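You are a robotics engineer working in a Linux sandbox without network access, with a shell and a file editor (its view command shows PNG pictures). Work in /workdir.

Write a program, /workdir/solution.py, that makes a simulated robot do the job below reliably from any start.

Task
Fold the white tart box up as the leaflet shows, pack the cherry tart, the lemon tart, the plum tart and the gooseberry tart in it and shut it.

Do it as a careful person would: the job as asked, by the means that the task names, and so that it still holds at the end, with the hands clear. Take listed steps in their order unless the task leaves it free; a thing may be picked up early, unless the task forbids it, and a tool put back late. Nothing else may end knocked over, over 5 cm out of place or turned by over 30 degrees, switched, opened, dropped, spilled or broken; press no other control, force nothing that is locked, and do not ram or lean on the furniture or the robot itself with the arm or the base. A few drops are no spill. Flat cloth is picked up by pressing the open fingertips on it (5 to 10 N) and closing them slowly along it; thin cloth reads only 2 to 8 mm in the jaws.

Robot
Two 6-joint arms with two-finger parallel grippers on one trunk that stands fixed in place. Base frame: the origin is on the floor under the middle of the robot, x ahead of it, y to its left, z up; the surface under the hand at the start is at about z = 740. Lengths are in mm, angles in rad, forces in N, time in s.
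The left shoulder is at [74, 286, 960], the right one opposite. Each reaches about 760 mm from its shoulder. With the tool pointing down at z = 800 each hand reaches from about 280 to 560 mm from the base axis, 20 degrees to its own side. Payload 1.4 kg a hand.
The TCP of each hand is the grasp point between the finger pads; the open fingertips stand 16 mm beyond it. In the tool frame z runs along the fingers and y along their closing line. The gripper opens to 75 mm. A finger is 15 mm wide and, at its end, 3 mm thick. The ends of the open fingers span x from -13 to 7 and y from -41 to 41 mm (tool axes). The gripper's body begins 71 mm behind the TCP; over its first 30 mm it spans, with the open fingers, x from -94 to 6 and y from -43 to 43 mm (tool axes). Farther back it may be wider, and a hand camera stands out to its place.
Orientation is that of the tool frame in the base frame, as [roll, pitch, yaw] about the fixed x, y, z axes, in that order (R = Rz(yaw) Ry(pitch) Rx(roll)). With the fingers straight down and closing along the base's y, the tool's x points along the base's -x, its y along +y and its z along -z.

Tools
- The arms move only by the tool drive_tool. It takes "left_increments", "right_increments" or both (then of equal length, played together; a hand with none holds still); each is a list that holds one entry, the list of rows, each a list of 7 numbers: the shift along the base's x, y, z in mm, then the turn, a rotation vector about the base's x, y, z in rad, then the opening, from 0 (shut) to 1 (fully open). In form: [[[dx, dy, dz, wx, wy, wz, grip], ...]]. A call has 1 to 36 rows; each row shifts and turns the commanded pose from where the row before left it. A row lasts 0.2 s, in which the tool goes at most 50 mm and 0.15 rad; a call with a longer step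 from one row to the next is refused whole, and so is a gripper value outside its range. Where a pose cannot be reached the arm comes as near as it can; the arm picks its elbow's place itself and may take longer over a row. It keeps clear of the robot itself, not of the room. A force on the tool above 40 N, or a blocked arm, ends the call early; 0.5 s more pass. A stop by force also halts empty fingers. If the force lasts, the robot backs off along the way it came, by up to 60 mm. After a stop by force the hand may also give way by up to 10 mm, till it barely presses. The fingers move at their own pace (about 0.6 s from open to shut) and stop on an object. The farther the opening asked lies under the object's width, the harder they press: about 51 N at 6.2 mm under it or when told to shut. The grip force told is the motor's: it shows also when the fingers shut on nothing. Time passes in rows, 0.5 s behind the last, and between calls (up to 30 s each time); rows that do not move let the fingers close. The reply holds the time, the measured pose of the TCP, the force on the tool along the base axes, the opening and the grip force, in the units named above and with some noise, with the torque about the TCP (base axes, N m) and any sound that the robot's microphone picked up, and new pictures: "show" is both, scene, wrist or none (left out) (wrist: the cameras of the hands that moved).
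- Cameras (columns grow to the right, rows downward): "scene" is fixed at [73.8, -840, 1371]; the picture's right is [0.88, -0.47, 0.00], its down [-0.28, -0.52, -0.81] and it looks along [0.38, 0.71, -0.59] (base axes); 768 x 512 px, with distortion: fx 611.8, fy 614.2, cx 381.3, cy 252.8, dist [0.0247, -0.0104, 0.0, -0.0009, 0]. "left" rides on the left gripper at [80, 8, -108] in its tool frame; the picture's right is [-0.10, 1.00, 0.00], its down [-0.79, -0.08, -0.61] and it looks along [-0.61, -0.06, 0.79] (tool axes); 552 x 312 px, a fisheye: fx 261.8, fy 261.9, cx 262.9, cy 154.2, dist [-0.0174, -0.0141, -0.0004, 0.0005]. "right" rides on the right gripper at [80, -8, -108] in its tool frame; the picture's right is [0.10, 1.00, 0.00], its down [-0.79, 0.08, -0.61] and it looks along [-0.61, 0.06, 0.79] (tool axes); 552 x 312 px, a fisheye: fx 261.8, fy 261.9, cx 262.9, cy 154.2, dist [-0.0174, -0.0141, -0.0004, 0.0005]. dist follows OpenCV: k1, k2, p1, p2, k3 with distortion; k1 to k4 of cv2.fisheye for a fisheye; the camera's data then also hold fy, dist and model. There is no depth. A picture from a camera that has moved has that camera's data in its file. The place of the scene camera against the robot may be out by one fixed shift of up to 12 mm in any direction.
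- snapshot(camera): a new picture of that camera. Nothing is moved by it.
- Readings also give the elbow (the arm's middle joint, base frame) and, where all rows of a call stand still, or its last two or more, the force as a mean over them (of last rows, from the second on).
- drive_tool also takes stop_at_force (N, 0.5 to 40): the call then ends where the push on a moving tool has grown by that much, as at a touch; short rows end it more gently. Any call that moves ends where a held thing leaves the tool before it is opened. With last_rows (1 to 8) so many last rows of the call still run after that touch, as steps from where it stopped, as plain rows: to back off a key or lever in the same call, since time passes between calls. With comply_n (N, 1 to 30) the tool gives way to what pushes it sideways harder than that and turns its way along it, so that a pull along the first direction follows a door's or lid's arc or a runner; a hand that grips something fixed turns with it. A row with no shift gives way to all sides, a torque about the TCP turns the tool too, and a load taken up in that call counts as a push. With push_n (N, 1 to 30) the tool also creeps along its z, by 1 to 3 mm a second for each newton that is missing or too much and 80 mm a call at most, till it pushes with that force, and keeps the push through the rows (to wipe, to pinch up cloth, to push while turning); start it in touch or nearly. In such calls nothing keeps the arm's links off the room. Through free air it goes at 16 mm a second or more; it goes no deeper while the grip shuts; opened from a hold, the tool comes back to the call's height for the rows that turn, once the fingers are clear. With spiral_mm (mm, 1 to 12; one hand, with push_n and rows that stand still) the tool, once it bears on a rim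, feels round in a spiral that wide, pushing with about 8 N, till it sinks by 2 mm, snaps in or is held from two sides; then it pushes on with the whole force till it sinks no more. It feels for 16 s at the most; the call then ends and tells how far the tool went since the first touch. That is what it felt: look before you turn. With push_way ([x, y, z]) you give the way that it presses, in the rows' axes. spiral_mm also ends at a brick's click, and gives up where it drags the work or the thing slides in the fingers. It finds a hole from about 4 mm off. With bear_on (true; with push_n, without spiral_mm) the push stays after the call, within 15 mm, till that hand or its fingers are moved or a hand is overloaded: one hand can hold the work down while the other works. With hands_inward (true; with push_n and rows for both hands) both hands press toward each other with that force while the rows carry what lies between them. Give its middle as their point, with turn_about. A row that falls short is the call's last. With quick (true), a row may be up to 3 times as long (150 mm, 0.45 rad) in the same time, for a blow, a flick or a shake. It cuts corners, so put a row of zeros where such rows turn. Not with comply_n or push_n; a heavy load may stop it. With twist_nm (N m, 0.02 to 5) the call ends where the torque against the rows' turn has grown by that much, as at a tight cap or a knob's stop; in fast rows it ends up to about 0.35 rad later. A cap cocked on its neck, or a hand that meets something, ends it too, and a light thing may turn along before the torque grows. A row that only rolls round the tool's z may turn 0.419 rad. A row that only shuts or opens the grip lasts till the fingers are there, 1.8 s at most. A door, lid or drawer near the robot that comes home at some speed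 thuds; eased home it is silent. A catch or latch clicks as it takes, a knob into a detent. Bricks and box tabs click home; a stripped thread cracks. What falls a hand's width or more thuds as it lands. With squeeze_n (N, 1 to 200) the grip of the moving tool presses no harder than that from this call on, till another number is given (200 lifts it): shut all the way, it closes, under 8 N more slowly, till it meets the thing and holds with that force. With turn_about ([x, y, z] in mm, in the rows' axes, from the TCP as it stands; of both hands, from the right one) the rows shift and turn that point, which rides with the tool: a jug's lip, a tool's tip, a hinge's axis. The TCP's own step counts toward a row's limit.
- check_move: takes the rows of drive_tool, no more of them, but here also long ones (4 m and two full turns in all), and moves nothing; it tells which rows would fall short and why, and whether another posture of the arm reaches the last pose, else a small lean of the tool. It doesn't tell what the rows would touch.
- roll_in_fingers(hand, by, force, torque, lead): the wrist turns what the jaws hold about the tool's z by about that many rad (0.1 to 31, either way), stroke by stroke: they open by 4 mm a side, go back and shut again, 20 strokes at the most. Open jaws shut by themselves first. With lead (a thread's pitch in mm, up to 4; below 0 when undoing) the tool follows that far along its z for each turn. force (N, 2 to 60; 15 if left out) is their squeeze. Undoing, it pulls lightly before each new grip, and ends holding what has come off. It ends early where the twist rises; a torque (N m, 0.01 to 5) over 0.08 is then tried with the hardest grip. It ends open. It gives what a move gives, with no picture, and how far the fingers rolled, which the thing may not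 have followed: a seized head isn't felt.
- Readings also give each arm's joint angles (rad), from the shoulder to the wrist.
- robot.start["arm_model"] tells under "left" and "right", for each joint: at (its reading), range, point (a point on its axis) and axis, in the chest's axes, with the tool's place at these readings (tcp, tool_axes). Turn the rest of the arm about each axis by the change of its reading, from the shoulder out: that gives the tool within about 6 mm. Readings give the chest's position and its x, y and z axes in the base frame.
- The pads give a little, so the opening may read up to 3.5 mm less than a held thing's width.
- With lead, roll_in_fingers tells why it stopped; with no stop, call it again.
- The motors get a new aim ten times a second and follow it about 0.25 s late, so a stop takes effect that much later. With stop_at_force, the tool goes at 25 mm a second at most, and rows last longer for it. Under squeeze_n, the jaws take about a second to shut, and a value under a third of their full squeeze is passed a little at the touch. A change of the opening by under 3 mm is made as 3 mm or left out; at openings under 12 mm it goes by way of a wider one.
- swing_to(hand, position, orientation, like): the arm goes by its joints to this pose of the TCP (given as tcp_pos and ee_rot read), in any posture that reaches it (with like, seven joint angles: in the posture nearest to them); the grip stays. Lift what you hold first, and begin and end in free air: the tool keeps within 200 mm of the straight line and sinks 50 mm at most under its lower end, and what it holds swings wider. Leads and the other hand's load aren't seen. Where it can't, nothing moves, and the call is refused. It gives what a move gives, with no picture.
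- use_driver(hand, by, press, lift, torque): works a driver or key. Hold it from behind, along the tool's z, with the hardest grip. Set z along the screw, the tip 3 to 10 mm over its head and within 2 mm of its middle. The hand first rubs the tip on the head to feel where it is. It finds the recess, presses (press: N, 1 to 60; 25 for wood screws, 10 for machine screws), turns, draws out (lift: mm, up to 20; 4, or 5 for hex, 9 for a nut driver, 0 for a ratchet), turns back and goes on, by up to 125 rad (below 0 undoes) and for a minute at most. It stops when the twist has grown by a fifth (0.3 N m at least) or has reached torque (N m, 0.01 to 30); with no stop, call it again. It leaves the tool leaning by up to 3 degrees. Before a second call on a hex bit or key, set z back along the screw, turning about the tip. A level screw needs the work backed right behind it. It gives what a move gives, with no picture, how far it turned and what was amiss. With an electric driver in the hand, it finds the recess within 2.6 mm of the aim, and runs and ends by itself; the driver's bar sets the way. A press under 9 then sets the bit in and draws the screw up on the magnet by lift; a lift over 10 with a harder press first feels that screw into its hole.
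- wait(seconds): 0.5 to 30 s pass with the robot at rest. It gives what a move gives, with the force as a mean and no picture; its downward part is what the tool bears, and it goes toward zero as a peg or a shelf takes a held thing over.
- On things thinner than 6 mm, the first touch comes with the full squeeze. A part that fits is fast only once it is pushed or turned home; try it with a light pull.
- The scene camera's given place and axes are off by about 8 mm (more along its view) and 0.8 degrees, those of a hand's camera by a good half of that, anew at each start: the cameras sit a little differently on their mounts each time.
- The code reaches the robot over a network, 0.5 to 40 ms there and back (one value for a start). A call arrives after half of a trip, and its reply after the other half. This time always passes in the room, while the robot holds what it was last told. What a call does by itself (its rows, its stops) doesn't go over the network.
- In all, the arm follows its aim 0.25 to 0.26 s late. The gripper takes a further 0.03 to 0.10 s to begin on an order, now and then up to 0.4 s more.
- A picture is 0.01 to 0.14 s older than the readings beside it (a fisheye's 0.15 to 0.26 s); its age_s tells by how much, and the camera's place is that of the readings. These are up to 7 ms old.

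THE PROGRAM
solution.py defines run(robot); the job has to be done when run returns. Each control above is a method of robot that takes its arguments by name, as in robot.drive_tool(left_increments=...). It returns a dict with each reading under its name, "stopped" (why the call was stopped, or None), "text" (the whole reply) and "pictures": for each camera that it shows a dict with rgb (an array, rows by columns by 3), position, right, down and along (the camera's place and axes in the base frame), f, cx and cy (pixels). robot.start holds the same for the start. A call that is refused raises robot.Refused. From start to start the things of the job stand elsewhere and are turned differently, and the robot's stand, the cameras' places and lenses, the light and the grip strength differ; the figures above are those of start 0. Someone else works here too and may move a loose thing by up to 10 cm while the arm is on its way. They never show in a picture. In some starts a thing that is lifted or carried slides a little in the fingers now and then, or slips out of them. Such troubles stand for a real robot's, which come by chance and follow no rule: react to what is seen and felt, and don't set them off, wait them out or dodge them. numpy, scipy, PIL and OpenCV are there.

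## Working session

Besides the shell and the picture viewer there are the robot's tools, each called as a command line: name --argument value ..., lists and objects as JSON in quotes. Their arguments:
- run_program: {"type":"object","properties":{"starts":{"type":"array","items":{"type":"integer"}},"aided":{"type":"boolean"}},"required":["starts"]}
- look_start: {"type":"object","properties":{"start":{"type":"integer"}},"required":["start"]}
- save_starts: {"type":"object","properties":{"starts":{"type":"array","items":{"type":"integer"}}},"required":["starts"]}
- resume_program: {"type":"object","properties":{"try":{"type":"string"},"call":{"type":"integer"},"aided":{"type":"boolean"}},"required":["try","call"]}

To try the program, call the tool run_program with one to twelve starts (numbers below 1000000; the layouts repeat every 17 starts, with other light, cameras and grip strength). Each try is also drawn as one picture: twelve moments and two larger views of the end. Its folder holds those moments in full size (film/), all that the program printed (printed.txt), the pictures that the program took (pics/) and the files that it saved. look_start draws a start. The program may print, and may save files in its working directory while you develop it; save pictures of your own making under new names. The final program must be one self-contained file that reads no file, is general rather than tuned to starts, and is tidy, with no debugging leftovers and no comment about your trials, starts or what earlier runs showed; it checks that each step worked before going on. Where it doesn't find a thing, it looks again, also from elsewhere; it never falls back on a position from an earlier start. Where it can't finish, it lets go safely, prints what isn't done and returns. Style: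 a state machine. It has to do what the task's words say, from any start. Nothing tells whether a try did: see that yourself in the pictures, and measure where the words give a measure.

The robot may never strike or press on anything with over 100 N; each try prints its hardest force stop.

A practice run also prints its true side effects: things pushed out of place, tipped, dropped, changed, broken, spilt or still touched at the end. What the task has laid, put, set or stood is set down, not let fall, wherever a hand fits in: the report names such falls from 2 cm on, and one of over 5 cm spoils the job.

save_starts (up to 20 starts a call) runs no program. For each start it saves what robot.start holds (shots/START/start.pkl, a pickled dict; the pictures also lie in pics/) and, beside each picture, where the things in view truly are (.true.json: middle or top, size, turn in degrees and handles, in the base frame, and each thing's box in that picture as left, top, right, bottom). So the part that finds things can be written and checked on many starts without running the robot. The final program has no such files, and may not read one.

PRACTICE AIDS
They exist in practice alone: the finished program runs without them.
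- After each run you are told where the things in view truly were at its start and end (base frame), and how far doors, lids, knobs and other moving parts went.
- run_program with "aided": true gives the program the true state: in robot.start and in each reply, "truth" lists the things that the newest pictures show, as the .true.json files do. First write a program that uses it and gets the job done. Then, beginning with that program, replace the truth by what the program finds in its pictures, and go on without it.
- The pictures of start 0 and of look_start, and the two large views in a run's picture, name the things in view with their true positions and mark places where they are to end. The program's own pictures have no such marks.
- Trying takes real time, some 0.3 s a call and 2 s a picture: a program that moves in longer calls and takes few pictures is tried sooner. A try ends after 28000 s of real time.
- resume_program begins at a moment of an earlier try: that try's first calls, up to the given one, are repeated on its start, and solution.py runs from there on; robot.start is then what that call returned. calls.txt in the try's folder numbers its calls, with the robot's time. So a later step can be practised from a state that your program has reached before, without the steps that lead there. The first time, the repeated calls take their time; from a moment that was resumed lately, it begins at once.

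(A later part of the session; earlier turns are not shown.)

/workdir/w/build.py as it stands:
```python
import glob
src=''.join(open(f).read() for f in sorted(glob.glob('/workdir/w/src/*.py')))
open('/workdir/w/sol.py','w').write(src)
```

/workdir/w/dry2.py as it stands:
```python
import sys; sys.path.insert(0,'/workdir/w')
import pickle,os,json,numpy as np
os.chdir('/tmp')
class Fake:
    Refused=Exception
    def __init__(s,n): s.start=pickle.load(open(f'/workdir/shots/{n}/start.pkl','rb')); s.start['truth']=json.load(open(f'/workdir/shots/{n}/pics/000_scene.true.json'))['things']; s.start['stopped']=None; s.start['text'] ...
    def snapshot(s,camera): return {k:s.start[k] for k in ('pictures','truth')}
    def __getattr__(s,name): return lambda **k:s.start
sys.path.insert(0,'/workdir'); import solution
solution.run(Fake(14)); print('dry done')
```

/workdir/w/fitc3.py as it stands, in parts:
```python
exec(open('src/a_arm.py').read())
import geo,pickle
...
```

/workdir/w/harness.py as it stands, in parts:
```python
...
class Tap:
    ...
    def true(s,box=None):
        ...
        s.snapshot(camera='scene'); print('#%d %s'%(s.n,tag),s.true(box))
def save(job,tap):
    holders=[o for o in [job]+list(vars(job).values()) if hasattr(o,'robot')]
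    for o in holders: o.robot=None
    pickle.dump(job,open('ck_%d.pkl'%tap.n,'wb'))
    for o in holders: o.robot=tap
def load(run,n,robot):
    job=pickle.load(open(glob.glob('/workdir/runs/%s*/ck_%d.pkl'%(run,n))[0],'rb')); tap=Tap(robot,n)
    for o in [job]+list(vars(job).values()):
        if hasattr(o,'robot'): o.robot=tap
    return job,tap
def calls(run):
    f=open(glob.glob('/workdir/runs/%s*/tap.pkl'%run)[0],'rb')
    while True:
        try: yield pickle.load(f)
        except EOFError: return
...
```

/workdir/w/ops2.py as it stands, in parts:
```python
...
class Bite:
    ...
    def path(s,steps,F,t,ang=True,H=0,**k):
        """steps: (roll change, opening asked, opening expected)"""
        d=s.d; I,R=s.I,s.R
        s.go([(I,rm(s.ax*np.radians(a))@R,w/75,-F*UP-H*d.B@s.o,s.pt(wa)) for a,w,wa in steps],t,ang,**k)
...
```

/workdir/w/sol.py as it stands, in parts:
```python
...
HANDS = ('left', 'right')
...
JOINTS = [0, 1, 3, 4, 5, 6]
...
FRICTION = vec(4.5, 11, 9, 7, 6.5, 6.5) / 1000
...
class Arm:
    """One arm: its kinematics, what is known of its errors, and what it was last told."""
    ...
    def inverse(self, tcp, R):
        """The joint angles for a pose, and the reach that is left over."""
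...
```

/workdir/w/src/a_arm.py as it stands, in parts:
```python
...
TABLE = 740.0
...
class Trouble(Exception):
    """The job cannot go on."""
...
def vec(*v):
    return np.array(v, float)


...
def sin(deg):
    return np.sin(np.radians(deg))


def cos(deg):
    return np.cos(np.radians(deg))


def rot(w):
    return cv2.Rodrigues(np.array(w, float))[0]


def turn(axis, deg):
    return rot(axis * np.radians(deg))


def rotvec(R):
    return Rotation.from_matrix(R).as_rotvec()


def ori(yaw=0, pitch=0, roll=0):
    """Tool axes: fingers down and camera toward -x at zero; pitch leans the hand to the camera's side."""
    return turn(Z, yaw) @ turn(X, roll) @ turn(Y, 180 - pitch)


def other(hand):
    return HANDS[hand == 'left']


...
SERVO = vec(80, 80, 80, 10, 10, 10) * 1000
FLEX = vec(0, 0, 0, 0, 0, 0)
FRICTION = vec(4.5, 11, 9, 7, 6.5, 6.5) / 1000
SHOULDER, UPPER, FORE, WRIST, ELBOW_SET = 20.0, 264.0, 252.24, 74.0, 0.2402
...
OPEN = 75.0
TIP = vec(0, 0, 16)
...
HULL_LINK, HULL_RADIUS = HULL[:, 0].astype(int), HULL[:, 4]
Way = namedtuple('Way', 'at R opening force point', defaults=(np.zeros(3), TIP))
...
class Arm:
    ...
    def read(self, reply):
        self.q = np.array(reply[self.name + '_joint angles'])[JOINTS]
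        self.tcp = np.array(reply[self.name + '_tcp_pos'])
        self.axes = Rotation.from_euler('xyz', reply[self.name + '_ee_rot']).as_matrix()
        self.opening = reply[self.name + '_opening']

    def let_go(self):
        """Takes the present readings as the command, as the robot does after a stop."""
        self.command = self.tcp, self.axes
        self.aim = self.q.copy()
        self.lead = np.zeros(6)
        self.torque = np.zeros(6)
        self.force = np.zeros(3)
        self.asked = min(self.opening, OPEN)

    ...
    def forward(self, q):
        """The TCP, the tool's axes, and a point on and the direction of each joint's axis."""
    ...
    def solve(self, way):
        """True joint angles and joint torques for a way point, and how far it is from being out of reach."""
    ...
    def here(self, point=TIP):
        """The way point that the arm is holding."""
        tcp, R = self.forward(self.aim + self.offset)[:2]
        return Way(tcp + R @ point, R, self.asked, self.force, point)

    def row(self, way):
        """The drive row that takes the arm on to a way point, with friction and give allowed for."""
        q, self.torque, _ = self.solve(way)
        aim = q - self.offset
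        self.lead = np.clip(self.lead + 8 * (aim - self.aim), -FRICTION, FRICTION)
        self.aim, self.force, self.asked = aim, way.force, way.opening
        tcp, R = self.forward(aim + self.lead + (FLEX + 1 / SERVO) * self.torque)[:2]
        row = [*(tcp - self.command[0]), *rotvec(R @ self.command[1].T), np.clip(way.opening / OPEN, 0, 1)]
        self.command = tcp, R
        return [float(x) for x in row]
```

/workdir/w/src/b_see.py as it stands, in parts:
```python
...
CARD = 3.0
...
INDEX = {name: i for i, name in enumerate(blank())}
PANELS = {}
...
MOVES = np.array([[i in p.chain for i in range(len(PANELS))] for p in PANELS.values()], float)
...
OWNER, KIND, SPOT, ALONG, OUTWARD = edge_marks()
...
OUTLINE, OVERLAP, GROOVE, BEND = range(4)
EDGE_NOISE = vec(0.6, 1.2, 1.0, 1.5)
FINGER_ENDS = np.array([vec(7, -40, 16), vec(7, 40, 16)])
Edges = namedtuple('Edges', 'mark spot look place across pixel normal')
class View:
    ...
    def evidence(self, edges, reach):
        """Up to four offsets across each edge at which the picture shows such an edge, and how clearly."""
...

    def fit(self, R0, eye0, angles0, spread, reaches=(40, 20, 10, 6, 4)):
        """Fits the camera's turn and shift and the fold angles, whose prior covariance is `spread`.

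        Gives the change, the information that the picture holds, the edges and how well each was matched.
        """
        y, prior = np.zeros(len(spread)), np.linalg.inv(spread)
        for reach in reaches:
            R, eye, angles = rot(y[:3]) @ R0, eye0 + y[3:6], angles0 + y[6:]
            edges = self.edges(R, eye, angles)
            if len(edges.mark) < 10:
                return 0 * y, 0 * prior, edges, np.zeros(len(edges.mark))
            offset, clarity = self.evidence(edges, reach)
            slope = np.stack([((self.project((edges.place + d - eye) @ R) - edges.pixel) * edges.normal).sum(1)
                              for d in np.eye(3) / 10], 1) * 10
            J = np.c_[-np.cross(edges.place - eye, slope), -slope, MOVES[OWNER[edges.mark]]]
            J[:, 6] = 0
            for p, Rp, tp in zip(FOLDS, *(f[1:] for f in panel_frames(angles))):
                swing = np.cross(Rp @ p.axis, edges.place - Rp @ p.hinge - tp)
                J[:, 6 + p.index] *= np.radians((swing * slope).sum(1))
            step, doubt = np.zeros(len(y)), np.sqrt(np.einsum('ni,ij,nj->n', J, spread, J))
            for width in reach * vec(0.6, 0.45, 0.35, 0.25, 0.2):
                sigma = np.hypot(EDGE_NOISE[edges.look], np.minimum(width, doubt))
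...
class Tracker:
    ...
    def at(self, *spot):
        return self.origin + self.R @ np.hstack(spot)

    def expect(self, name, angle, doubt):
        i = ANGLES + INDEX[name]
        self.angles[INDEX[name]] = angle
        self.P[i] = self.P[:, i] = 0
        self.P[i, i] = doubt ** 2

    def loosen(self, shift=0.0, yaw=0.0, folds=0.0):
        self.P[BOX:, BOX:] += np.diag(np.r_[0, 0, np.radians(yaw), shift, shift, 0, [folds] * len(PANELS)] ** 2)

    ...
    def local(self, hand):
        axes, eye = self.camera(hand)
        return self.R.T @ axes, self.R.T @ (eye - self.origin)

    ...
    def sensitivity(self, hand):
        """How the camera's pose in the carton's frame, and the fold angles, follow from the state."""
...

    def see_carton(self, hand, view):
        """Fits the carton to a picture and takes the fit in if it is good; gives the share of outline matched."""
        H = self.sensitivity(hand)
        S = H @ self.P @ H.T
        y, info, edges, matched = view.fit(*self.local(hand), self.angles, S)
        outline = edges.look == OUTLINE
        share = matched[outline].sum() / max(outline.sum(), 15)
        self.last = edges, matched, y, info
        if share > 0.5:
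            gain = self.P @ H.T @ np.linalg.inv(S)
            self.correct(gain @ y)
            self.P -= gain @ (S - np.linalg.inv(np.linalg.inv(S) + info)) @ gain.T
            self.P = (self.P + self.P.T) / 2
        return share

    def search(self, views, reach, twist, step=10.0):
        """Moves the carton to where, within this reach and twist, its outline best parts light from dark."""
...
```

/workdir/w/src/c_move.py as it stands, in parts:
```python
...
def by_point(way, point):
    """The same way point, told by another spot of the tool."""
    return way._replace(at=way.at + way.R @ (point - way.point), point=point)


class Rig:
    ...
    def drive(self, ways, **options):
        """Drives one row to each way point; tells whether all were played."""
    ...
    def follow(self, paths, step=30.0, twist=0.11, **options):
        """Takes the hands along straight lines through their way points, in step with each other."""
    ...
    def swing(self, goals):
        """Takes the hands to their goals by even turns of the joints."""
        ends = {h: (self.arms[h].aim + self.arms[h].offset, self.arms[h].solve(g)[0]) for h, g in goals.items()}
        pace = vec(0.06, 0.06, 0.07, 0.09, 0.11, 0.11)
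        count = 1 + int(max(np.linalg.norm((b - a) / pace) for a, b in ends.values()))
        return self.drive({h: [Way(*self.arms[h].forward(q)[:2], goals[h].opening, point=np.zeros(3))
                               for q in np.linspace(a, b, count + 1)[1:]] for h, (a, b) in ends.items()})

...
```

```bash
cd /workdir/w; cat > t8.py <<'E'
from harness import *
D=pickle.load(open(glob.glob('/workdir/runs/043*/data.pkl')[0],'rb')); st=next(calls('043'))[3]
for h in HANDS:
    a=Arm(h,st); F=[d for d in D if d['h']==h and not d['force'].any()]
    for d in F: print(h[0],d['n'],'s',np.round(d['lead']/FRICTION,1),'cmd-q',np.round((d['aim']+d['lead']-d['q'])*1000),'q',d['q'])
E
python t8.py; python - <<'E'
import sys; sys.path.insert(0,'/workdir/w')
from harness import *
import pickle
for s in (14,0,3):
    st=pickle.load(open(f'/workdir/shots/{s}/start.pkl','rb')); print(st['left_joint angles'],st['left_tcp_pos'],st['left_ee_rot'],st['right_joint angles'],st['right_tcp_pos'],st['right_ee_rot'])
for n,name,k,r in calls('043'):
    if n in (1,4,5): print(r['text'][-700:])
E
```

```text
l 7 s [ 1.  1. -1. -1. -1.  1.] cmd-q [ 5. 15. -9. -9. -2.  5.] q [0.6 0.9 1.1 1.1 1.6 0.3]
l 9 s [ 1.  1.  1. -1.  1. -1.] cmd-q [  3.  17.   7. -10.   8.  -5.] q [0.6 1.  1.2 1.  1.6 0.3]
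l 19 s [ 1. -1.  1. -1. -1. -1.] cmd-q [  1. -22.  16.  -6.  -8.  -8.] q [ 0.8  0.7  1.4  0.9  1.5 -0.8]
l 21 s [-1.  1.  1. -1. -1. -1.] cmd-q [ -7.   8.  16. -11.  -9.  -9.] q [ 0.8  0.8  1.5  0.8  1.5 -0.9]
l 31 s [-1.  1. -1.  1.  1. -1.] cmd-q [-4. 11. -3.  3.  8. -1.] q [ 0.6  1.   0.9  1.3  1.6 -0.9]
l 33 s [-1.  1.  1. -1.  1. -1.] cmd-q [-5. 16.  3.  1.  3. -8.] q [ 0.6  1.1  1.   1.1  1.6 -0.9]
l 43 s [ 1. -1.  1. -1. -1.  1.] cmd-q [  1. -14.  11. -11.  -7.   4.] q [0.6 0.5 1.8 0.4 1.6 0. ]
l 45 s [ 1.  1.  1. -1. -1.  1.] cmd-q [  1.  11.  14. -17.  -9.   3.] q [0.6 0.7 1.8 0.2 1.6 0. ]
l 55 s [ 1.  1. -1.  1.  1. -1.] cmd-q [ 3.  8. -4.  8.  6. -5.] q [ 0.8  0.6  1.6  0.6  1.8 -0.9]
l 57 s [ 0.7  1.   1.  -1.   1.  -1. ] cmd-q [  3.   9.  21. -12.  11.  -4.] q [ 0.8  0.7  1.7  0.4  1.8 -0.9]
l 67 s [-1.  1. -1.  1. -1.  1.] cmd-q [ -5.  10.   0.   2. -11.   4.] q [ 0.6  0.8  1.2  0.9  1.2 -0.1]
l 69 s [-1.  1.  1. -1. -1.  1.] cmd-q [ -7.  10.  19. -13. -13.   5.] q [ 0.6  0.9  1.3  0.8  1.2 -0.1]
r 81 s [ 1.  1. -1. -1.  1.  1.] cmd-q [  3.  13. -14.   2.   7.   5.] q [0.6 0.8 1.4 1.  1.6 0.8]
r 83 s [ 1.   1.   1.  -1.   0.4  1. ] cmd-q [ 3. 18.  1. -0.  5.  1.] q [0.6 0.8 1.5 0.8 1.6 0.8]
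r 93 s [ 1. -1.  1. -1. -1. -1.] cmd-q [  5. -14.   6.  -1.  -4. -10.] q [ 0.7  0.6  1.7  0.8  1.5 -0.5]
r 95 s [-1.  1.  1. -1. -1. -1.] cmd-q [-2. 11. 10. -9. -8. -3.] q [ 0.7  0.7  1.8  0.6  1.5 -0.5]
r 105 s [-1.  1. -1.  1.  1.  1.] cmd-q [-4. 12. -9. 10. 10.  3.] q [ 0.7  1.1  0.7  1.3  1.6 -0.4]
r 107 s [-1.  1.  1. -1.  1.  1.] cmd-q [-3. 21. -5. -0.  8.  3.] q [ 0.6  1.2  0.9  1.2  1.6 -0.4]
r 117 s [ 1. -1.  1. -1.  1.  1.] cmd-q [ 3. -9. -1. -4.  7.  6.] q [0.7 0.5 1.9 0.4 1.8 0.5]
r 119 s [ 1.  1.  1. -1. -1.  1.] cmd-q [  1.  19.   3. -10.  -5.   3.] q [0.7 0.6 1.9 0.2 1.8 0.5]
r 129 s [ 1.  1. -1.  1.  1. -1.] cmd-q [  3.  14. -11.   7.  10. -10.] q [ 0.8  0.6  1.6  0.7  1.9 -0.4]
r 131 s [-1.  1.  1. -1.  1. -1.] cmd-q [ -5.  13.   2.  -2.   9. -10.] q [ 0.8  0.7  1.7  0.6  1.9 -0.4]
r 141 s [-1.  1. -1. -1. -1.  1.] cmd-q [ -3.  13. -11.  -8. -13.   4.] q [0.6 0.7 1.4 0.7 1.3 0.4]
r 143 s [-0.  1.  1. -1. -1.  1.] cmd-q [ -0.  17.  -2.  -4. -10.   5.] q [0.6 0.8 1.5 0.5 1.3 0.4]
[0.304, 0.262, 0.0, 1.639, 1.236, 1.576, 0.302] [341.2, 199.1, 951.6] [3.138, 0.005, 3.14] [0.565, 0.311, 0.0, 1.438, 1.386, 1.576, 0.562] [315.4, -111.1, 986.4] [-3.14, 0.009, -3.136]
[0.796, 0.347, 0.0, 1.518, 1.265, 1.576, 0.792] [271.5, 40.2, 953.5] [-3.136, 0.011, 3.138] [0.255, 0.19, 0.0, 1.59, 1.358, 1.562, 0.251] [328.4, -217.4, 986.6] [3.133, 0.002, -3.14]
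[0.59, 0.361, 0.0, 1.504, 1.267, 1.578, 0.588] [321.5, 96.7, 952.4] [3.142, 0.011, 3.14] [0.466, 0.141, 0.0, 1.696, 1.302, 1.564, 0.466] [292.5, -159.9, 974.4] [3.135, 0.0, 3.141]
0.9, -1.1]
left_torque: [-0.02, -0.03, 0.0]
left_opening: 74.9
left_grip_force: 0.0
left_joint angles: [0.297, 0.515, 0.0, 1.197, 1.431, 1.567, 0.124]
left_elbow: [204.0, 256.0, 1190.1]
right_tcp_pos: [400.3, -189.9, 976.2]
right_ee_rot: [3.141, 0.004, -2.974]
right_force: [-1.3, -0.2, -0.3]
right_torque: [-0.02, -0.01, -0.02]
right_opening: 74.9
right_grip_force: 0.0
right_joint angles: [0.297, 0.515, 0.0, 1.19, 1.435, 1.571, 0.129]
right_elbow: [202.9, -256.1, 1190.1]
left joints allow a turn about the tool's z of: [2.269, -1.92]
right joints allow a turn about the tool's z of: [1.92, -2.269]
chest position: [-0.0, 0.0, 960.0]
chest axes: [[1.0, 0.0, 0.0], [0.0, 1.0, 0.0], [0.0, 0.0, 1.0]]
 189.8, 974.6]
left_ee_rot: [-3.138, 0.0, 2.969]
left_force: [-1.7, 1.2, -0.2]
left_torque: [0.01, -0.02, 0.02]
left_opening: 74.9
left_grip_force: 0.0
left_joint angles: [0.297, 0.515, 0.0, 1.196, 1.431, 1.567, 0.124]
left_elbow: [204.0, 256.0, 1190.1]
right_tcp_pos: [302.4, -403.5, 973.7]
right_ee_rot: [3.135, 0.19, -3.135]
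right_force: [0.9, 0.4, 0.7]
right_torque: [0.0, 0.02, 0.0]
right_opening: 74.9
right_grip_force: 0.1
right_joint angles: [-0.389, -0.038, 0.0, 1.871, 1.134, 1.491, -0.391]
right_elbow: [69.0, -303.8, 1223.9]
right joints allow a turn about the tool's z of: [2.618, -1.745]
chest position: [-0.0, 0.0, 960.0]
chest axes: [[1.0, 0.0, 0.0], [0.0, 1.0, 0.0], [0.0, 0.0, 1.0]]
.6, 833.2]
left_ee_rot: [-3.126, -0.017, 2.904]
left_force: [-1.5, 0.7, 0.2]
left_torque: [0.02, 0.01, 0.01]
left_opening: 74.9
left_grip_force: 0.1
left_joint angles: [0.585, 0.906, 0.0, 1.105, 1.141, 1.552, 0.347]
left_elbow: [249.9, 174.2, 1123.0]
right_tcp_pos: [302.5, -403.7, 973.6]
right_ee_rot: [3.135, 0.19, -3.135]
right_force: [1.2, 0.3, 0.6]
right_torque: [-0.01, 0.03, -0.04]
right_opening: 74.9
right_grip_force: 0.2
right_joint angles: [-0.391, -0.038, 0.0, 1.873, 1.134, 1.491, -0.391]
right_elbow: [69.0, -303.8, 1223.9]
left joints allow a turn about the tool's z of: [2.443, -1.745]
chest position: [-0.0, 0.0, 960.0]
chest axes: [[1.0, 0.0, 0.0], [0.0, 1.0, 0.0], [0.0, 0.0, 1.0]]
```

```bash
cd /workdir/w; python - <<'E'
s=open('src/a_arm.py').read()
s=s.replace("FLEX = vec(0, 0, 0, 0, 0, 0)","FLEX = vec(0.05, 0.05, 0.12, 0.07, 0.07, 0.1) / SERVO")
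s=s.replace("FRICTION = vec(4.5, 11, 9, 7, 6.5, 6.5) / 1000","FRICTION = vec(3.5, 12, 7.5, 6.5, 7.5, 5.5) / 1000")
s=s.replace("        self.lead = np.zeros(6)\n","        self.lead = np.zeros(6)\n        self.trim = np.zeros(6)\n")
s=s.replace("self.forward(aim + self.lead + (FLEX","self.forward(aim + self.lead + self.trim + (FLEX")
s+='''
    def correct(self):
        """Makes up for what the joints fell short of their aim in free air; gives the miss at the fingertips."""
        miss = self.aim - self.q
        wrong = np.abs(miss) > 0.0015
        self.trim = np.clip(self.trim + miss * wrong * np.where(miss * self.lead < 0, 0.6, 1), -0.025, 0.025)
        self.lead = np.where(wrong, np.sign(miss) * FRICTION, self.lead)
        (a, A), (b, B) = self.forward(self.aim)[:2], self.forward(self.q)[:2]
        return np.linalg.norm(a - b + (A - B) @ TIP)
'''
open('src/a_arm.py','w').write(s)
s=open('src/b_see.py').read()
s=s.replace("vec(7, -40, 16), vec(7, 40, 16)","vec(6, -40, 17), vec(6, 40, 17)")
s=s.replace('''    def see_carton(self, hand, view):
        """Fits the carton to a picture and takes the fit in if it is good; gives the share of outline matched."""
        H = self.sensitivity(hand)
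''','''    def scan(self, hand, view, ranges):
        """Tries each doubtful fold through its range of angles, and keeps the one that the picture bears out."""
        H = self.sensitivity(hand)
        R, eye = self.local(hand)
        y = view.fit(R, eye, self.angles, H @ self.P @ H.T, unsure=[INDEX[name] for name in ranges])[0]
        R, eye = rot(y[:3]) @ R, eye + y[3:6]
        for name, (low, high) in ranges.items():
            i, angles, scores = INDEX[name], self.angles + y[6:], {}
            for angles[i] in np.arange(low, high + 1, 3.0):
                edges = view.edges(R, eye, angles)
                offset, clarity = view.evidence(edges, 6)
                match = (clarity * np.exp(-0.5 * (offset / 2.5) ** 2)).max(1)
                scores[angles[i]] = np.where(edges.look == OUTLINE, match - 0.5, (match - 0.3) / 2).sum()
            self.expect(name, max(scores, key=scores.get), 3)
            self.scores = scores

    def see_carton(self, hand, view):
        """Fits the carton to a picture and takes the fit in if it is good; gives the share of outline matched."""
        H = self.sensitivity(hand)
''')
s=s.replace("def fit(self, R0, eye0, angles0, spread, reaches=(40, 20, 10, 6, 4)):","def fit(self, R0, eye0, angles0, spread, unsure=()):")
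s=s.replace("        for reach in reaches:\n","        for reach in (40, 20, 10, 6, 4):\n")
s=s.replace("            offset, clarity = self.evidence(edges, reach)\n            slope","            offset, clarity = self.evidence(edges, reach)\n            clarity[MOVES[OWNER[edges.mark]][:, unsure].any(1)] = 0\n            slope")
s=s.replace("unsure=()):","unsure=()):").replace("[:, unsure].any(1)","[:, list(unsure)].any(1)")
open('src/b_see.py','w').write(s)
s=open('src/c_move.py').read()
s+='''
    def settle(self, goals):
        """Brings hands that are in free air right to their way points."""
        self.follow({h: [goal] for h, goal in goals.items()})
        for _ in range(3):
            if max([self.arms[h].correct() for h in goals]) < 1.0:
                break
            self.drive({h: [goal] for h, goal in goals.items()})
'''
open('src/c_move.py','w').write(s)
E
cat > src/d_plan.py <<'E'


# ---------------------------------------------------------------- ways of working the card

def rest_angle(bent):
    """Where a crease comes to rest after it has been bent this far."""
    return max(0.0, 0.55 * bent - 5)


def fold_steps(length, inside, start, most):
    """Fold angle, roll and opening while the outer finger turns a panel over, the inner one standing `inside`."""
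    height, roll, stuck, steps = length * sin(start), 0.0, True, []
    for angle in np.arange(start, 161, 2.0):
        edge = vec(inside + length * cos(angle), length * sin(angle))
        on_face = np.degrees(np.arctan2(27 * sin(angle) + 1.5, inside + 27 * cos(angle)))
        if angle - roll < 90:
            stuck = stuck and np.hypot(*edge) > height + 5 and angle - roll <= 60
            if stuck:
                wanted = np.degrees(np.arctan2(edge[1], edge[0]) - np.arcsin(height / np.hypot(*edge)))
                if wanted > most and angle - roll < 50:
                    break
                stuck = wanted <= most
                roll = min(wanted, most)
            else:
                roll = min(most, max(roll, min(roll + 1.5, on_face)))
            width = edge @ vec(cos(roll), sin(roll))
        else:
            roll = min(roll + 1.5, most, on_face)
            width = inside * sin(angle) / sin(angle - roll)
            if inside * sin(roll) / sin(angle - roll) < 20 or edge @ vec(cos(roll), sin(roll)) < 4:
                break
        steps.append((angle, roll, width + 1.5 * sin(min(angle, 90))))
    return steps


class Bite:
    """One hand across a crease: the inner finger pins the card down, the outer one turns the panel over."""

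    def __init__(self, box, hand, name, along, flip, pitch, most):
        self.hand, self.name, self.variant = hand, name, (along, flip, pitch, most)
        panel, start = PANELS[name], max(box[name], 0)
        out, axis = box.R @ panel.out, box.R @ panel.axis
        crease = box.at(panel.hinge * np.abs(panel.out) + along * np.abs(panel.axis) + Z * CARD)
        R = box.R @ ori(flip + 90 * abs(panel.out[0]), pitch)
        corner = 7 if pitch > 0 else -10
        if start < 8:
            R = turn(Z, 10 * np.sign(corner * np.cross(out, R[:, 0])[2])) @ R
        sense = np.sign(out @ R[:, 1])
        inside = min(OPEN - 5 - panel.length * cos(start), panel.length + 10)
        steps = fold_steps(panel.length, inside, start, most)
        self.reached, top, last = steps[-1]
        pin = crease - (inside + 1.5) * out
        pinning = -26 * Z - 3 * out

        def way(roll, width, asked, lift=0.0, force=np.zeros(3), share=1.0):
            grip = Way(pin + lift * Z, turn(axis, roll) @ R, asked, force, vec(corner, -sense * (width / 2 + 1.5), 16))
            return by_point(grip, grip.point * (1, 2 * share - 1, 1))

        self.hover = way(0, OPEN, OPEN, max(35, panel.length * sin(start) + 18))
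        self.near = way(0, OPEN, OPEN, 9)
        self.work = [way(-2, OPEN, OPEN, 0, -5 * Z, 0.6), way(0, OPEN, OPEN, 0, -20 * Z, 0.8)]
        asked, marks = OPEN, steps[:1]
        for step in steps:
            if abs(step[1] - marks[-1][1]) > 3.5 or marks[-1][2] - step[2] > 3.5 or step is steps[-1]:
                marks.append(step)
        if start < 8:
            for asked in (71.5, 68, 68, 64.9, 64.9):
                self.work.append(way(0, max(asked, 68), asked, 0, pinning, 0.75))
        for i, (angle, roll, width) in enumerate(marks[start < 8:]):
            wanted = width - min(7, 3 + roll / 3) * (angle - roll < 70)
            if start < 8:
                width, wanted = width - 2, min(wanted, 64.9 - 3.1 * min(i // 2 + 1, 2))
            if wanted < asked - 3:
                asked = wanted
            self.work.append(way(roll, width, asked, 0, pinning))
        self.work.append(self.work[-1])
        if self.reached > 140:
            self.reached = 178
            presser = lambda r, angle, width, force=0, roll=12: Way(
                crease + r * (cos(angle) * out + sin(angle) * Z) + CARD * Z, turn(axis, roll) @ R, width,
                -force * Z, vec(corner, sense * (width / 2 + 1.5), 16))
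            held = by_point(self.work[-1], presser(0, 0, last).point)._replace(force=-8 * Z)
            self.work += [held, presser(29, 172, 50, 10), presser(30, 180, 50, 16), presser(30, 180, 50, 16)]
            self.leave = [presser(30, 170, 60), presser(34, 140, OPEN), presser(38, 105, OPEN),
                          presser(42, 65, OPEN), presser(75, 77, OPEN, roll=0)]
        else:
            self.leave = [way(roll, min(OPEN, width + 8), min(OPEN, width + 8), 0, -10 * Z)
                          for _, roll, width in marks[::-3]]
            self.leave += [way(0, OPEN, OPEN, 0, -8 * Z), way(0, OPEN, OPEN, 5), way(0, OPEN, OPEN, 65)]

    def ways(self):
        return [self.hover, self.near] + self.work[::2] + self.leave


def bites(box, name):
    along = {'side': (-60, -30, 0, 30, 60), 'wing': (-208, -232, -258), 'flap': (-40, 0, 40)}[name.split()[-1]]
    pitches = (-5, 5) if box[name] < 8 else (-20, -5, 5, 20)
    for most in (40, 34, 29):
        yield [Bite(box, hand, name, *variant, most)
               for hand in HANDS for variant in itertools.product(along, (0, 180), pitches)]
E
cat > src/e_job.py <<'E'


# ---------------------------------------------------------------- the job

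class Job(Rig):

    def room(self, hand, ways):
        """The least margin, roughly in mm, that a hand keeps to its limits and the robot's plate."""
        arm, least = self.arms[hand], np.inf
        for way in ways:
            q, _, room = arm.solve(way)
            if room < 0:
                return room
            hull = arm.hull(q, way.opening)
            plate = np.hypot(np.maximum(hull[:, 0] - 155, 0), np.maximum(np.abs(hull[:, 2] - 850) - 15, 0))
            least = min(least, room, (plate - HULL_RADIUS).min())
        return least

    def choose(self, groups, enough=12):
        for group in groups:
            best = max(group, key=lambda plan: min(self.room(plan.hand, plan.ways()), 60))
            if self.room(best.hand, best.ways()) > enough:
                return best
        raise Trouble('out of reach')

    def park(self, hand):
        self.go({hand: Way(vec(290, 400 * self.arms[hand].side, 960), ori(0, 10), OPEN)})

    def go(self, goals):
        up = lambda way: way._replace(at=way.at + Z * max(0, TABLE + 110 - way.at[2]))
        now = {h: self.arms[h].here(goals[h].point) for h in goals}
        if any(np.linalg.norm(now[h].at - g.at) > 45 or np.linalg.norm(rotvec(now[h].R @ g.R.T)) > 0.5
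               for h, g in goals.items()):
            self.follow({h: [up(now[h])] for h in goals})
            self.swing({h: up(g) for h, g in goals.items()})
        self.follow({h: [g, g] for h, g in goals.items()})

    def look(self, hand, ranges=None):
        view = self.view(hand)
        if ranges:
            self.box.scan(hand, view, ranges)
        return self.box.see_carton(hand, view)

    def find_blank(self):
        self.swing({h: Way(vec(400, 190 * a.side, 960), ori(-10 * a.side), OPEN) for h, a in self.arms.items()})
        views = {h: self.view(h) for h in HANDS}
        self.box.search(views, 200, 44)
        for h in HANDS:
            self.box.see_carton(h, views[h])

    def bite(self, name):
        plan = self.choose(bites(self.box, name))
        hand, start = plan.hand, self.box[name]
        if self.arms[other(hand)].tcp[2] < 950 or abs(self.arms[other(hand)].tcp[1]) < 350:
            self.park(other(hand))
        self.go({hand: plan.hover})
        self.look(hand)
        plan = Bite(self.box, hand, name, *plan.variant)
        self.follow({hand: [plan.hover]})
        self.settle({hand: plan.near})
        self.follow({hand: plan.work}, step=8)
        self.debug(plan)
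        self.follow({hand: plan.leave + plan.leave[-1:]}, step=14)
        self.box.loosen(shift=3, yaw=1, folds=0.5)
        self.box.expect(name, rest_angle(plan.reached), 10)
        return self.look(hand, {name: (max(start - 6, 0), max(start, rest_angle(plan.reached)) + 12)})
E
cat > ../solution.py <<'E'
import sys; sys.path.insert(0,'/workdir/w')
from harness import *
def debug(s,p):
    s.robot.snapshot(camera='scene'); t=s.robot.T.get(p.name,{'now':-99})['now']
    print('  %s %s %s plan %.0f held %.0f'%(p.name,p.hand,p.variant,p.reached,t),'w %.0f/%.0f'%(s.arms[p.hand].opening,s.arms[p.hand].asked),'F',s.box.R.T@s.reply[p.hand+'_force'],end=' ')
Job.debug=debug
def run(robot):
    tap=Tap(robot); j=Job(tap); j.find_blank()
    for name in ('flap','far wing','near wing','far side','near side'):
        for k in range(6):
            q=j.bite(name); print('q %.2f'%q,'#%d'%tap.n,'rest %.0f/%.0f'%(tap.T.get(name,{'now':-99})['now'],j.box[name])); save(j,tap)
            if j.box[name]>82: break
        print(tap.true(j.box))
E
timeout 200 python dry2.py 2>&1 | tail -12
```

```text
           ~~~~~~~~~~^^^^^^^^^^^^^^^^^
  File "/workdir/w/sol.py", line 656, in drive
    reply = self.take(self.robot.drive_tool(**rows, show='none', **options))
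                      ^^^^^^^^^^^^^^^^^^^^^
  File "/workdir/w/harness.py", line 19, in __getattr__
    f=getattr(s.robot,name)
  File "/workdir/w/harness.py", line 19, in __getattr__
    f=getattr(s.robot,name)
  File "/workdir/w/harness.py", line 19, in __getattr__
    f=getattr(s.robot,name)
  [Previous line repeated 990 more times]
RecursionError: maximum recursion depth exceeded
```

```bash
cd /workdir/w; python - <<'E'
s=open('harness.py').read()
a=s.index("def save("); b=s.index("def calls(")
s=s[:a]+'''def save(job,tap):
    job.robot=None; r=job.reply; job.reply={k:v for k,v in r.items() if k!='pictures'}
    pickle.dump(job,open('ck_%d.pkl'%tap.n,'wb')); job.robot=tap
def load(run,n,robot):
    job=pickle.load(open(glob.glob('/workdir/runs/%s*/ck_%d.pkl'%(run,n))[0],'rb')); job.robot=Tap(robot,n)
    if hasattr(robot,'adopt'): robot.adopt(job)
    return job,job.robot
'''+s[b:]
open('harness.py','w').write(s)
E
cat > dry2.py <<'E'
import sys; sys.path.insert(0,'/workdir/w')
from harness import *
import json
os.chdir('/tmp')
class Fake:
    Refused=Exception
    def __init__(s,n):
        s.start=pickle.load(open(f'/workdir/shots/{n}/start.pkl','rb')); s.start['truth']=json.load(open(f'/workdir/shots/{n}/pics/000_scene.true.json'))['things']; s.start.update(stopped=None,text='')
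        s.arms={h:Arm(h,s.start) for h in HANDS}; s.r=dict(s.start); s.worst={}; s.rows=0; s.calls=0
    def adopt(s,job):
        for h in HANDS: s.arms[h].command=job.arms[h].command
    def snapshot(s,camera): return {k:s.start[k] for k in ('pictures','truth')}
    def check_move(s,**k): return dict(s.r,text='fine')
    def wait(s,**k): return s.r
    def drive_tool(s,**k):
        s.calls+=1; s.r=dict(s.r); n=max(len(v[0]) for kk,v in k.items() if kk.endswith('increments')); s.rows+=n; assert n<=36
        for i in range(n):
            for h,a in s.arms.items():
                if h+'_increments' in k:
                    r=np.array(k[h+'_increments'][0][i]); assert np.linalg.norm(r[:3])<=50 and np.linalg.norm(r[3:6])<=0.15,r
                    a.command=a.command[0]+r[:3],rot(r[3:6])@a.command[1]; a.opening=75*r[6]
                a.q,spare=a.inverse(*a.command); m=min((a.q-a.limits[:,0]).min(),(a.limits[:,1]-a.q).min())
                if spare<0 or m<0: s.flag('reach '+h,min(spare,m*200))
            H=[a.hull(a.q,a.opening) for a in s.arms.values()]; g=(np.linalg.norm(H[0][:,None]-H[1],axis=2)-HULL_RADIUS-HULL_RADIUS[:,None]).min()
            if g<8: s.flag('gap',g)
        for h,a in s.arms.items():
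            q=np.zeros(7); q[JOINTS]=a.q; s.r.update({h+'_joint angles':q,h+'_tcp_pos':a.command[0],h+'_ee_rot':Rotation.from_matrix(a.command[1]).as_euler('xyz'),h+'_opening':a.opening})
        if s.worst: print('  !call',s.calls,{k:round(v) for k,v in s.worst.items()},[a.command[0].round().tolist() for a in s.arms.values()]); s.worst={}
        return s.r
    def flag(s,k,v): s.worst[k]=min(s.worst.get(k,99),v)
def find(j):
    b=j.robot.start['truth'][0]; j.box.R=turn(Z,b['yaw']-180); j.box.origin=vec(*b['centre'][:2],740)-j.box.R[:,1]*1.8
Job.find_blank=find; Job.look=lambda *a,**k:1.0; Arm.correct=lambda s:0
if __name__=='__main__':
    sys.path.insert(0,'/workdir'); import solution
    for n in sys.argv[1:] or [14]:
        f=Fake(int(n)); t=time.time()
        try: solution.run(f)
        except Trouble as e: print('TROUBLE',e)
        print(n,'dry done',f.calls,'calls',f.rows,'rows %.0f s'%(time.time()-t))
E
timeout 500 python dry2.py 2>&1 | cut -c1-120 | tail -32
```

```text
Traceback (most recent call last):
  File "/workdir/w/dry2.py", line 38, in <module>
    try: solution.run(f)
         ~~~~~~~~~~~~^^^
  File "/workdir/solution.py", line 11, in run
    q=j.bite(name); print('q %.2f'%q,'#%d'%tap.n,'rest %.0f/%.0f'%(tap.T.get(name,{'now':-99})['now'],j.box[name])); sav
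  File "/workdir/w/sol.py", line 848, in bite
    plan = self.choose(bites(self.box, name))
  File "/workdir/w/sol.py", line 816, in choose
    for group in groups:
                 ^^^^^^
  File "/workdir/w/sol.py", line 795, in bites
    yield [Bite(box, hand, name, *variant, most)
           ~~~~^^^^^^^^^^^^^^^^^^^^^^^^^^^^^^^^^
  File "/workdir/w/sol.py", line 765, in __init__
    for i, (angle, roll, width) in enumerate(marks[start < 8:]):
                                             ~~~~~^^^^^^^^^^^^
TypeError: slice indices must be integers or None or have an __index__ method
```

```bash
cd /workdir/w; sed -i 's/marks\[start < 8:\]/marks[int(start < 8):]/' src/d_plan.py; timeout 500 python dry2.py 2>&1 | cut -c1-140 | sed 's/held.*q 1.00//' | tail -32
```

```text
  flap right (-40, 0, -5, 40) plan 62  #11 rest 0/29
  flap right (-40, 0, -20, 40) plan 178  #18 rest 0/93
true [415, 47] y-10 est [415, 47] y-10.0 fl=0/93
  far wing right (-208, 0, -5, 40) plan 62  #26 rest -99/29
  far wing right (-208, 0, -5, 40) plan 178  #33 rest -99/93
true [415, 47] y-10 est [415, 47] y-10.0 fl=0/93 FW=?/93
  near wing right (-208, 0, -5, 40) plan 62  #41 rest 0/29
  near wing right (-208, 0, -20, 40) plan 178  #48 rest 0/93
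true [415, 47] y-10 est [415, 47] y-10.0 fl=0/93 NW=0/93 FW=?/93
  far side left (60, 0, 5, 40) plan 52  #60 rest -99/24
  far side left (30, 0, -20, 40) plan 82  #68 rest -99/40
  far side left (0, 180, 20, 40) plan 130  #76 rest -99/66
  far side left (-60, 180, 20, 40) plan 178  #85 rest -99/93
true [415, 47] y-10 est [415, 47] y-10.0 fl=0/93 NW=0/93 FS=?/93 FW=?/93
  near side left (60, 0, -5, 40) plan 52  #93 rest -0/24
  near side right (-60, 0, 20, 40) plan 82  #104 rest -0/40
  near side right (-60, 0, 20, 40) plan 130  #110 rest -0/66
  near side left (0, 180, 20, 40) plan 178  #122 rest -0/93
true [415, 47] y-10 est [415, 47] y-10.0 fl=0/93 NS=-0/93 NW=0/93 FS=?/93 FW=?/93
14 dry done 108 calls 1165 rows 3 s
```

run_program --starts '[14]' --aided true

```text
start 14: the program ran to its end; ended at 497 s after 331 calls; force stops 3, the hardest at 51 N; side effects: none; picture: runs/044_start14/film.png
truly, at the start (base frame, mm): white tart box middle [415.0, 49.0, 741.0], turned 170.0 degrees; cherry tart middle [439.0, 442.0, 750.0], turned 147.0 degrees; white tart box inside top [414.0, 47.0, 743.0], turned 170.0 degrees; lemon tart middle [543.0, 374.0, 750.0], turned -117.0 degrees; plum tart middle [332.0, -359.0, 750.0], turned -134.0 degrees; gooseberry tart middle [640.0, -308.0, 750.0], turned 64.0 degrees; white tart box right front ear middle [330.0, 179.0, 741.0], turned to -0.0 degrees (shut 90.0, open 0.0); white tart box wall top middle [440.0, 187.0, 741.0], turned to -0.0 degrees (shut 90.0, open 0.0); white tart box front wall middle [435.0, 159.0, 741.0], turned to -0.0 degrees (shut 90.0, open 0.0); white tart box inner wall middle [445.0, 215.0, 741.0], turned to -0.0 degrees (shut 90.0, open 0.0); white tart box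 right lid wing middle [279.0, -153.0, 741.0], turned to 0.0 degrees (shut 90.0, open 0.0); white tart box right side middle [309.0, 68.0, 741.0], turned to -0.0 degrees (shut 90.0, open 0.0); white tart box right back ear middle [289.0, -42.0, 741.0], turned to 0.0 degrees (shut 90.0, open 0.0); white tart box lid middle [375.0, -167.0, 741.0], turned to 0.0 degrees (shut 90.0, open 0.0); white tart box back wall middle [394.0, -62.0, 741.0], turned to -0.0 degrees (shut 90.0, open 0.0); white tart box lid flap middle [356.0, -268.0, 741.0], turned to 0.0 degrees (shut 90.0, open 0.0)
truly, at the end (base frame, mm): white tart box middle [436.0, 103.0, 742.0], turned 172.0 degrees; cherry tart middle [439.0, 442.0, 750.0], turned 147.0 degrees; white tart box inside top [436.0, 101.0, 743.0], turned 172.0 degrees; lemon tart middle [543.0, 374.0, 750.0], turned -117.0 degrees; plum tart middle [332.0, -359.0, 750.0], turned -134.0 degrees; gooseberry tart middle [640.0, -308.0, 750.0], turned 64.0 degrees; white tart box right side middle [330.0, 119.0, 742.0], turned to 0.0 degrees (shut 90.0, open 0.0); white tart box right front ear middle [347.0, 230.0, 742.0], turned to 0.2 degrees (shut 90.0, open 0.0); white tart box right back ear middle [314.0, 8.0, 742.0], turned to 0.1 degrees (shut 90.0, open 0.0); white tart box front wall middle [453.0, 214.0, 742.0], turned to 0.3 degrees (shut 90.0, open 0.0); white tart box back wall middle [420.0, -8.0, 742.0], turned to 0.0 degrees (shut 90.0, open 0.0); white tart box wall top middle [457.0, 242.0, 742.0], turned to -0.0 degrees (shut 90.0, open 0.0); white tart box inner wall middle [461.0, 271.0, 742.0], turned to -0.0 degrees (shut 90.0, open 0.0); white tart box left side middle [542.0, 87.0, 742.0], turned to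 0.1 degrees (shut 90.0, open 0.0); white tart box right lid wing middle [308.0, -103.0, 742.0], turned to 0.1 degrees (shut 90.0, open 0.0); white tart box left front ear middle [559.0, 198.0, 742.0], turned to 0.1 degrees (shut 90.0, open 0.0)
truly, parts that move: white tart box right front ear turns from 90 (shut) to 0 (open) degrees: -0 at the start, -0 to 0.2 on the way, 0.2 at the end; white tart box wall top turns from 90 (shut) to 0 (open) degrees: -0 at the start, -0 to -0 on the way, -0 at the end; white tart box front wall turns from 90 (shut) to 0 (open) degrees: -0 at the start, -0 to 0.3 on the way, 0.3 at the end; white tart box inner wall turns from 90 (shut) to 0 (open) degrees: -0 at the start, -0 to -0 on the way, -0 at the end; white tart box right lid wing turns from 90 (shut) to 0 (open) degrees: 0 at the start, 0 to 0.1 on the way, 0.1 at the end; white tart box right side turns from 90 (shut) to 0 (open) degrees: -0 at the start, -0 to 0.2 on the way, 0 at the end; white tart box right back ear turns from 90 (shut) to 0 (open) degrees: 0 at the start, 0 to 0.1 on the way, 0.1 at the end; white tart box lid turns from 90 (shut) to 0 (open) degrees: 0 at the start, 0 to 0 on the way, -0 at the end
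ide); the commanded pose is now the measured one 
  far side left (0, 0, -20, 40) plan 75 held 0 w 55/55 F [-2.4  2.9  5.5] q 0.74 #220 rest -0/15
  #228 >> stopped in row 21 (left hand): the arm was blocked (hand on something outside); the commanded pose is now the measured one 
  far side left (0, 0, -20, 40) plan 67 held 0 w 56/56 F [-3.3  2.1  5.8] q 0.76 #231 rest -0/9
  #239 >> stopped in row 13 (left hand): the arm was blocked (hand on something outside); the commanded pose is now the measured one 
  far side left (0, 0, -20, 40) plan 60 held -0 w 68/68 F [-0.9  1.1  3.4] q 0.62 #242 rest -0/9
  #250 >> stopped in row 21 (left hand): the arm was blocked (hand on something outside); the commanded pose is now the measured one 
  far side left (0, 0, -20, 40) plan 60 held 0 w 59/59 F [-4.9  4.8 10.1] q 0.74 #253 rest 0/9
  #261 >> stopped in row 21 (left hand): the arm was blocked (hand on something outside); the commanded pose is now the measured one 
  far side left (30, 0, -20, 40) plan 61 held 0 w 56/56 F [-0.9 -0.2  1.6] q 0.77 #264 rest 0/12
true [434, 105] y-9 est [429, 44] y-10.6 fl=?/87 NS=0/-2 NFE=?/3 NW=?/9 FS=0/12 FFE=0/3
  #274 >> stopped in row 12 (left hand): the force on the tool passed its limit at 41 N (the readings are from after the stop); the commanded pose is now the measured one 
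  near side left (60, 0, -5, 40) plan 52 held 0 w 71/71 F [ 0.9 -0.6  2. ] q 0.61 #277 rest 0/-1
  near side left (60, 0, -5, 40) plan 52 held 0 w 57/59 F [-3.7  0.5 27.3] q 0.59 #288 rest 0/-1
  near side left (60, 0, -5, 40) plan 52 held 0 w 60/59 F [-4.1  1.  26.6] q 0.59 #299 rest 0/-1
  near side left (60, 0, -5, 40) plan 52 held 0 w 59/59 F [-7.2  1.8 27.4]   #309 >> stopped in row 2 (left hand): the force on the tool passed its limit at 50 N (the readings are from after the stop); the commanded pose is now the measured one 
q 0.44 #310 rest 0/0
  #311 >> None left hand out of reach, approached as far as the arm can: row 1 (row 1: joint 4 at its end (1 is at the shoulder); short by 32.0 mm and 0.017 rad)
  #313 >> stopped in row 3 (left hand): the force on the tool passed its limit at 51 N (the readings are from after the stop); the commanded pose is now the measured one 
  near side left (60, 0, -5, 40) plan 52 held 0 w 58/59 F [-3.8  0.6 26.5] q 0.59 #323 rest 0/-1
  near side left (60, 0, -5, 40) plan 52 held 0 w 57/59 F [-5.   0.8 26.1] q 0.58 #331 rest 0/-1
true [436, 101] y-8 est [428, 39] y-9.1 fr=0/-4 in=-0/2 fl=?/87 NFE=0/5 NW=0/9 FFE=0/4
```

```bash
cd /workdir; head -24 runs/044*/printed.txt | cut -c1-200
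```

```text
  flap right (-40, 0, -5, 40) plan 62 held 12 w 57/56 F [-0.6 -5.1 26. ] q 0.95 #19 rest 12/17
  flap right (-40, 0, -20, 40) plan 85 held 72 w 46/47 F [-0.5 -6.5 24.4] q 0.91 #30 rest 34/39
  #38 >> stopped in row 30 (right hand): the arm was blocked (hand on something outside); the commanded pose is now the measured one 
  flap right (-40, 0, -20, 40) plan 178 held 119 w 16/16 F [-0.3  0.4  1.5] q 0.37 #41 rest 80/69
  flap right (-40, 0, -20, 40) plan 178 held 80 w 48/50 F [ 1.7 -8.5 27.5] q 0.36 #53 rest 76/87
true [430, 125] y-15 est [416, 47] y-11.6 fl=76/87
  far wing right (-208, 0, -5, 40) plan 62 held 0 w 56/56 F [ 0.9  1.1 30.7] q 0.15 #66 rest 0/18
  far wing right (-208, 0, -5, 40) plan 86 held 0 w 46/47 F [-0.5  0.1 32.3] q 0.11 #77 rest 0/18
  far wing right (-208, 0, -5, 40) plan 86 held 0 w 46/47 F [-1.1 -0.6 31.5] q 0.11 #88 rest 0/18
  far wing right (-208, 0, -5, 40) plan 86 held 0 w 45/47 F [-2.3 -0.9 33.3] q 0.12 #99 rest 0/12
  far wing right (-208, 0, -5, 40) plan 76 held 0 w 52/51 F [-0.9  0.2 31.9] q 0.12 #110 rest 0/6
  far wing right (-208, 0, -5, 40) plan 68 held 0 w 57/56 F [ 0.8 -0.8 30.4] q 0.14 #121 rest 0/0
true [434, 124] y-13 est [416, 47] y-11.6 fl=76/87
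  near wing right (-208, 0, -5, 40) plan 62 held 0 w 54/55 F [-2.2 -0.1 28.1] q 0.20 #134 rest 0/24
  #142 >> stopped in row 27 (right hand): the arm was blocked (hand on something outside); the commanded pose is now the measured one 
  near wing right (-208, 0, 5, 40) plan 128 held 0 w 28/28 F [ 0.2  0.  -0.4] q 0.43 #145 rest -0/30
  #153 >> stopped in row 25 (right hand): the arm was blocked (hand on something outside); the commanded pose is now the measured one 
  near wing right (-208, 0, -20, 40) plan 178 held 0 w 26/26 F [1.9 2.6 2.6] q 0.29 #156 rest 0/24
  near wing right (-208, 0, 5, 40) plan 128 held 0 w 25/28 F [-5.6  1.  27.3] q 0.40 #169 rest 0/18
  near wing right (-208, 0, 5, 40) plan 86 held 0 w 45/47 F [-5.  -1.9 25.8] q 0.43 #180 rest 0/12
  near wing right (-208, 0, 5, 40) plan 76 held 0 w 52/51 F [-4.7 -1.  25.4] q 0.41 #191 rest 0/9
true [446, 110] y-7 est [416, 47] y-11.6 fl=76/87 NW=0/9
  #204 >> stopped in row 25 (left hand): the arm was blocked (hand on something outside); the commanded pose is now the measured one 
  far side left (60, 0, -5, 40) plan 52 held 0 w 59/59 F [-1.5  0.9  1.7] q 0.63 #207 rest 0/21
```

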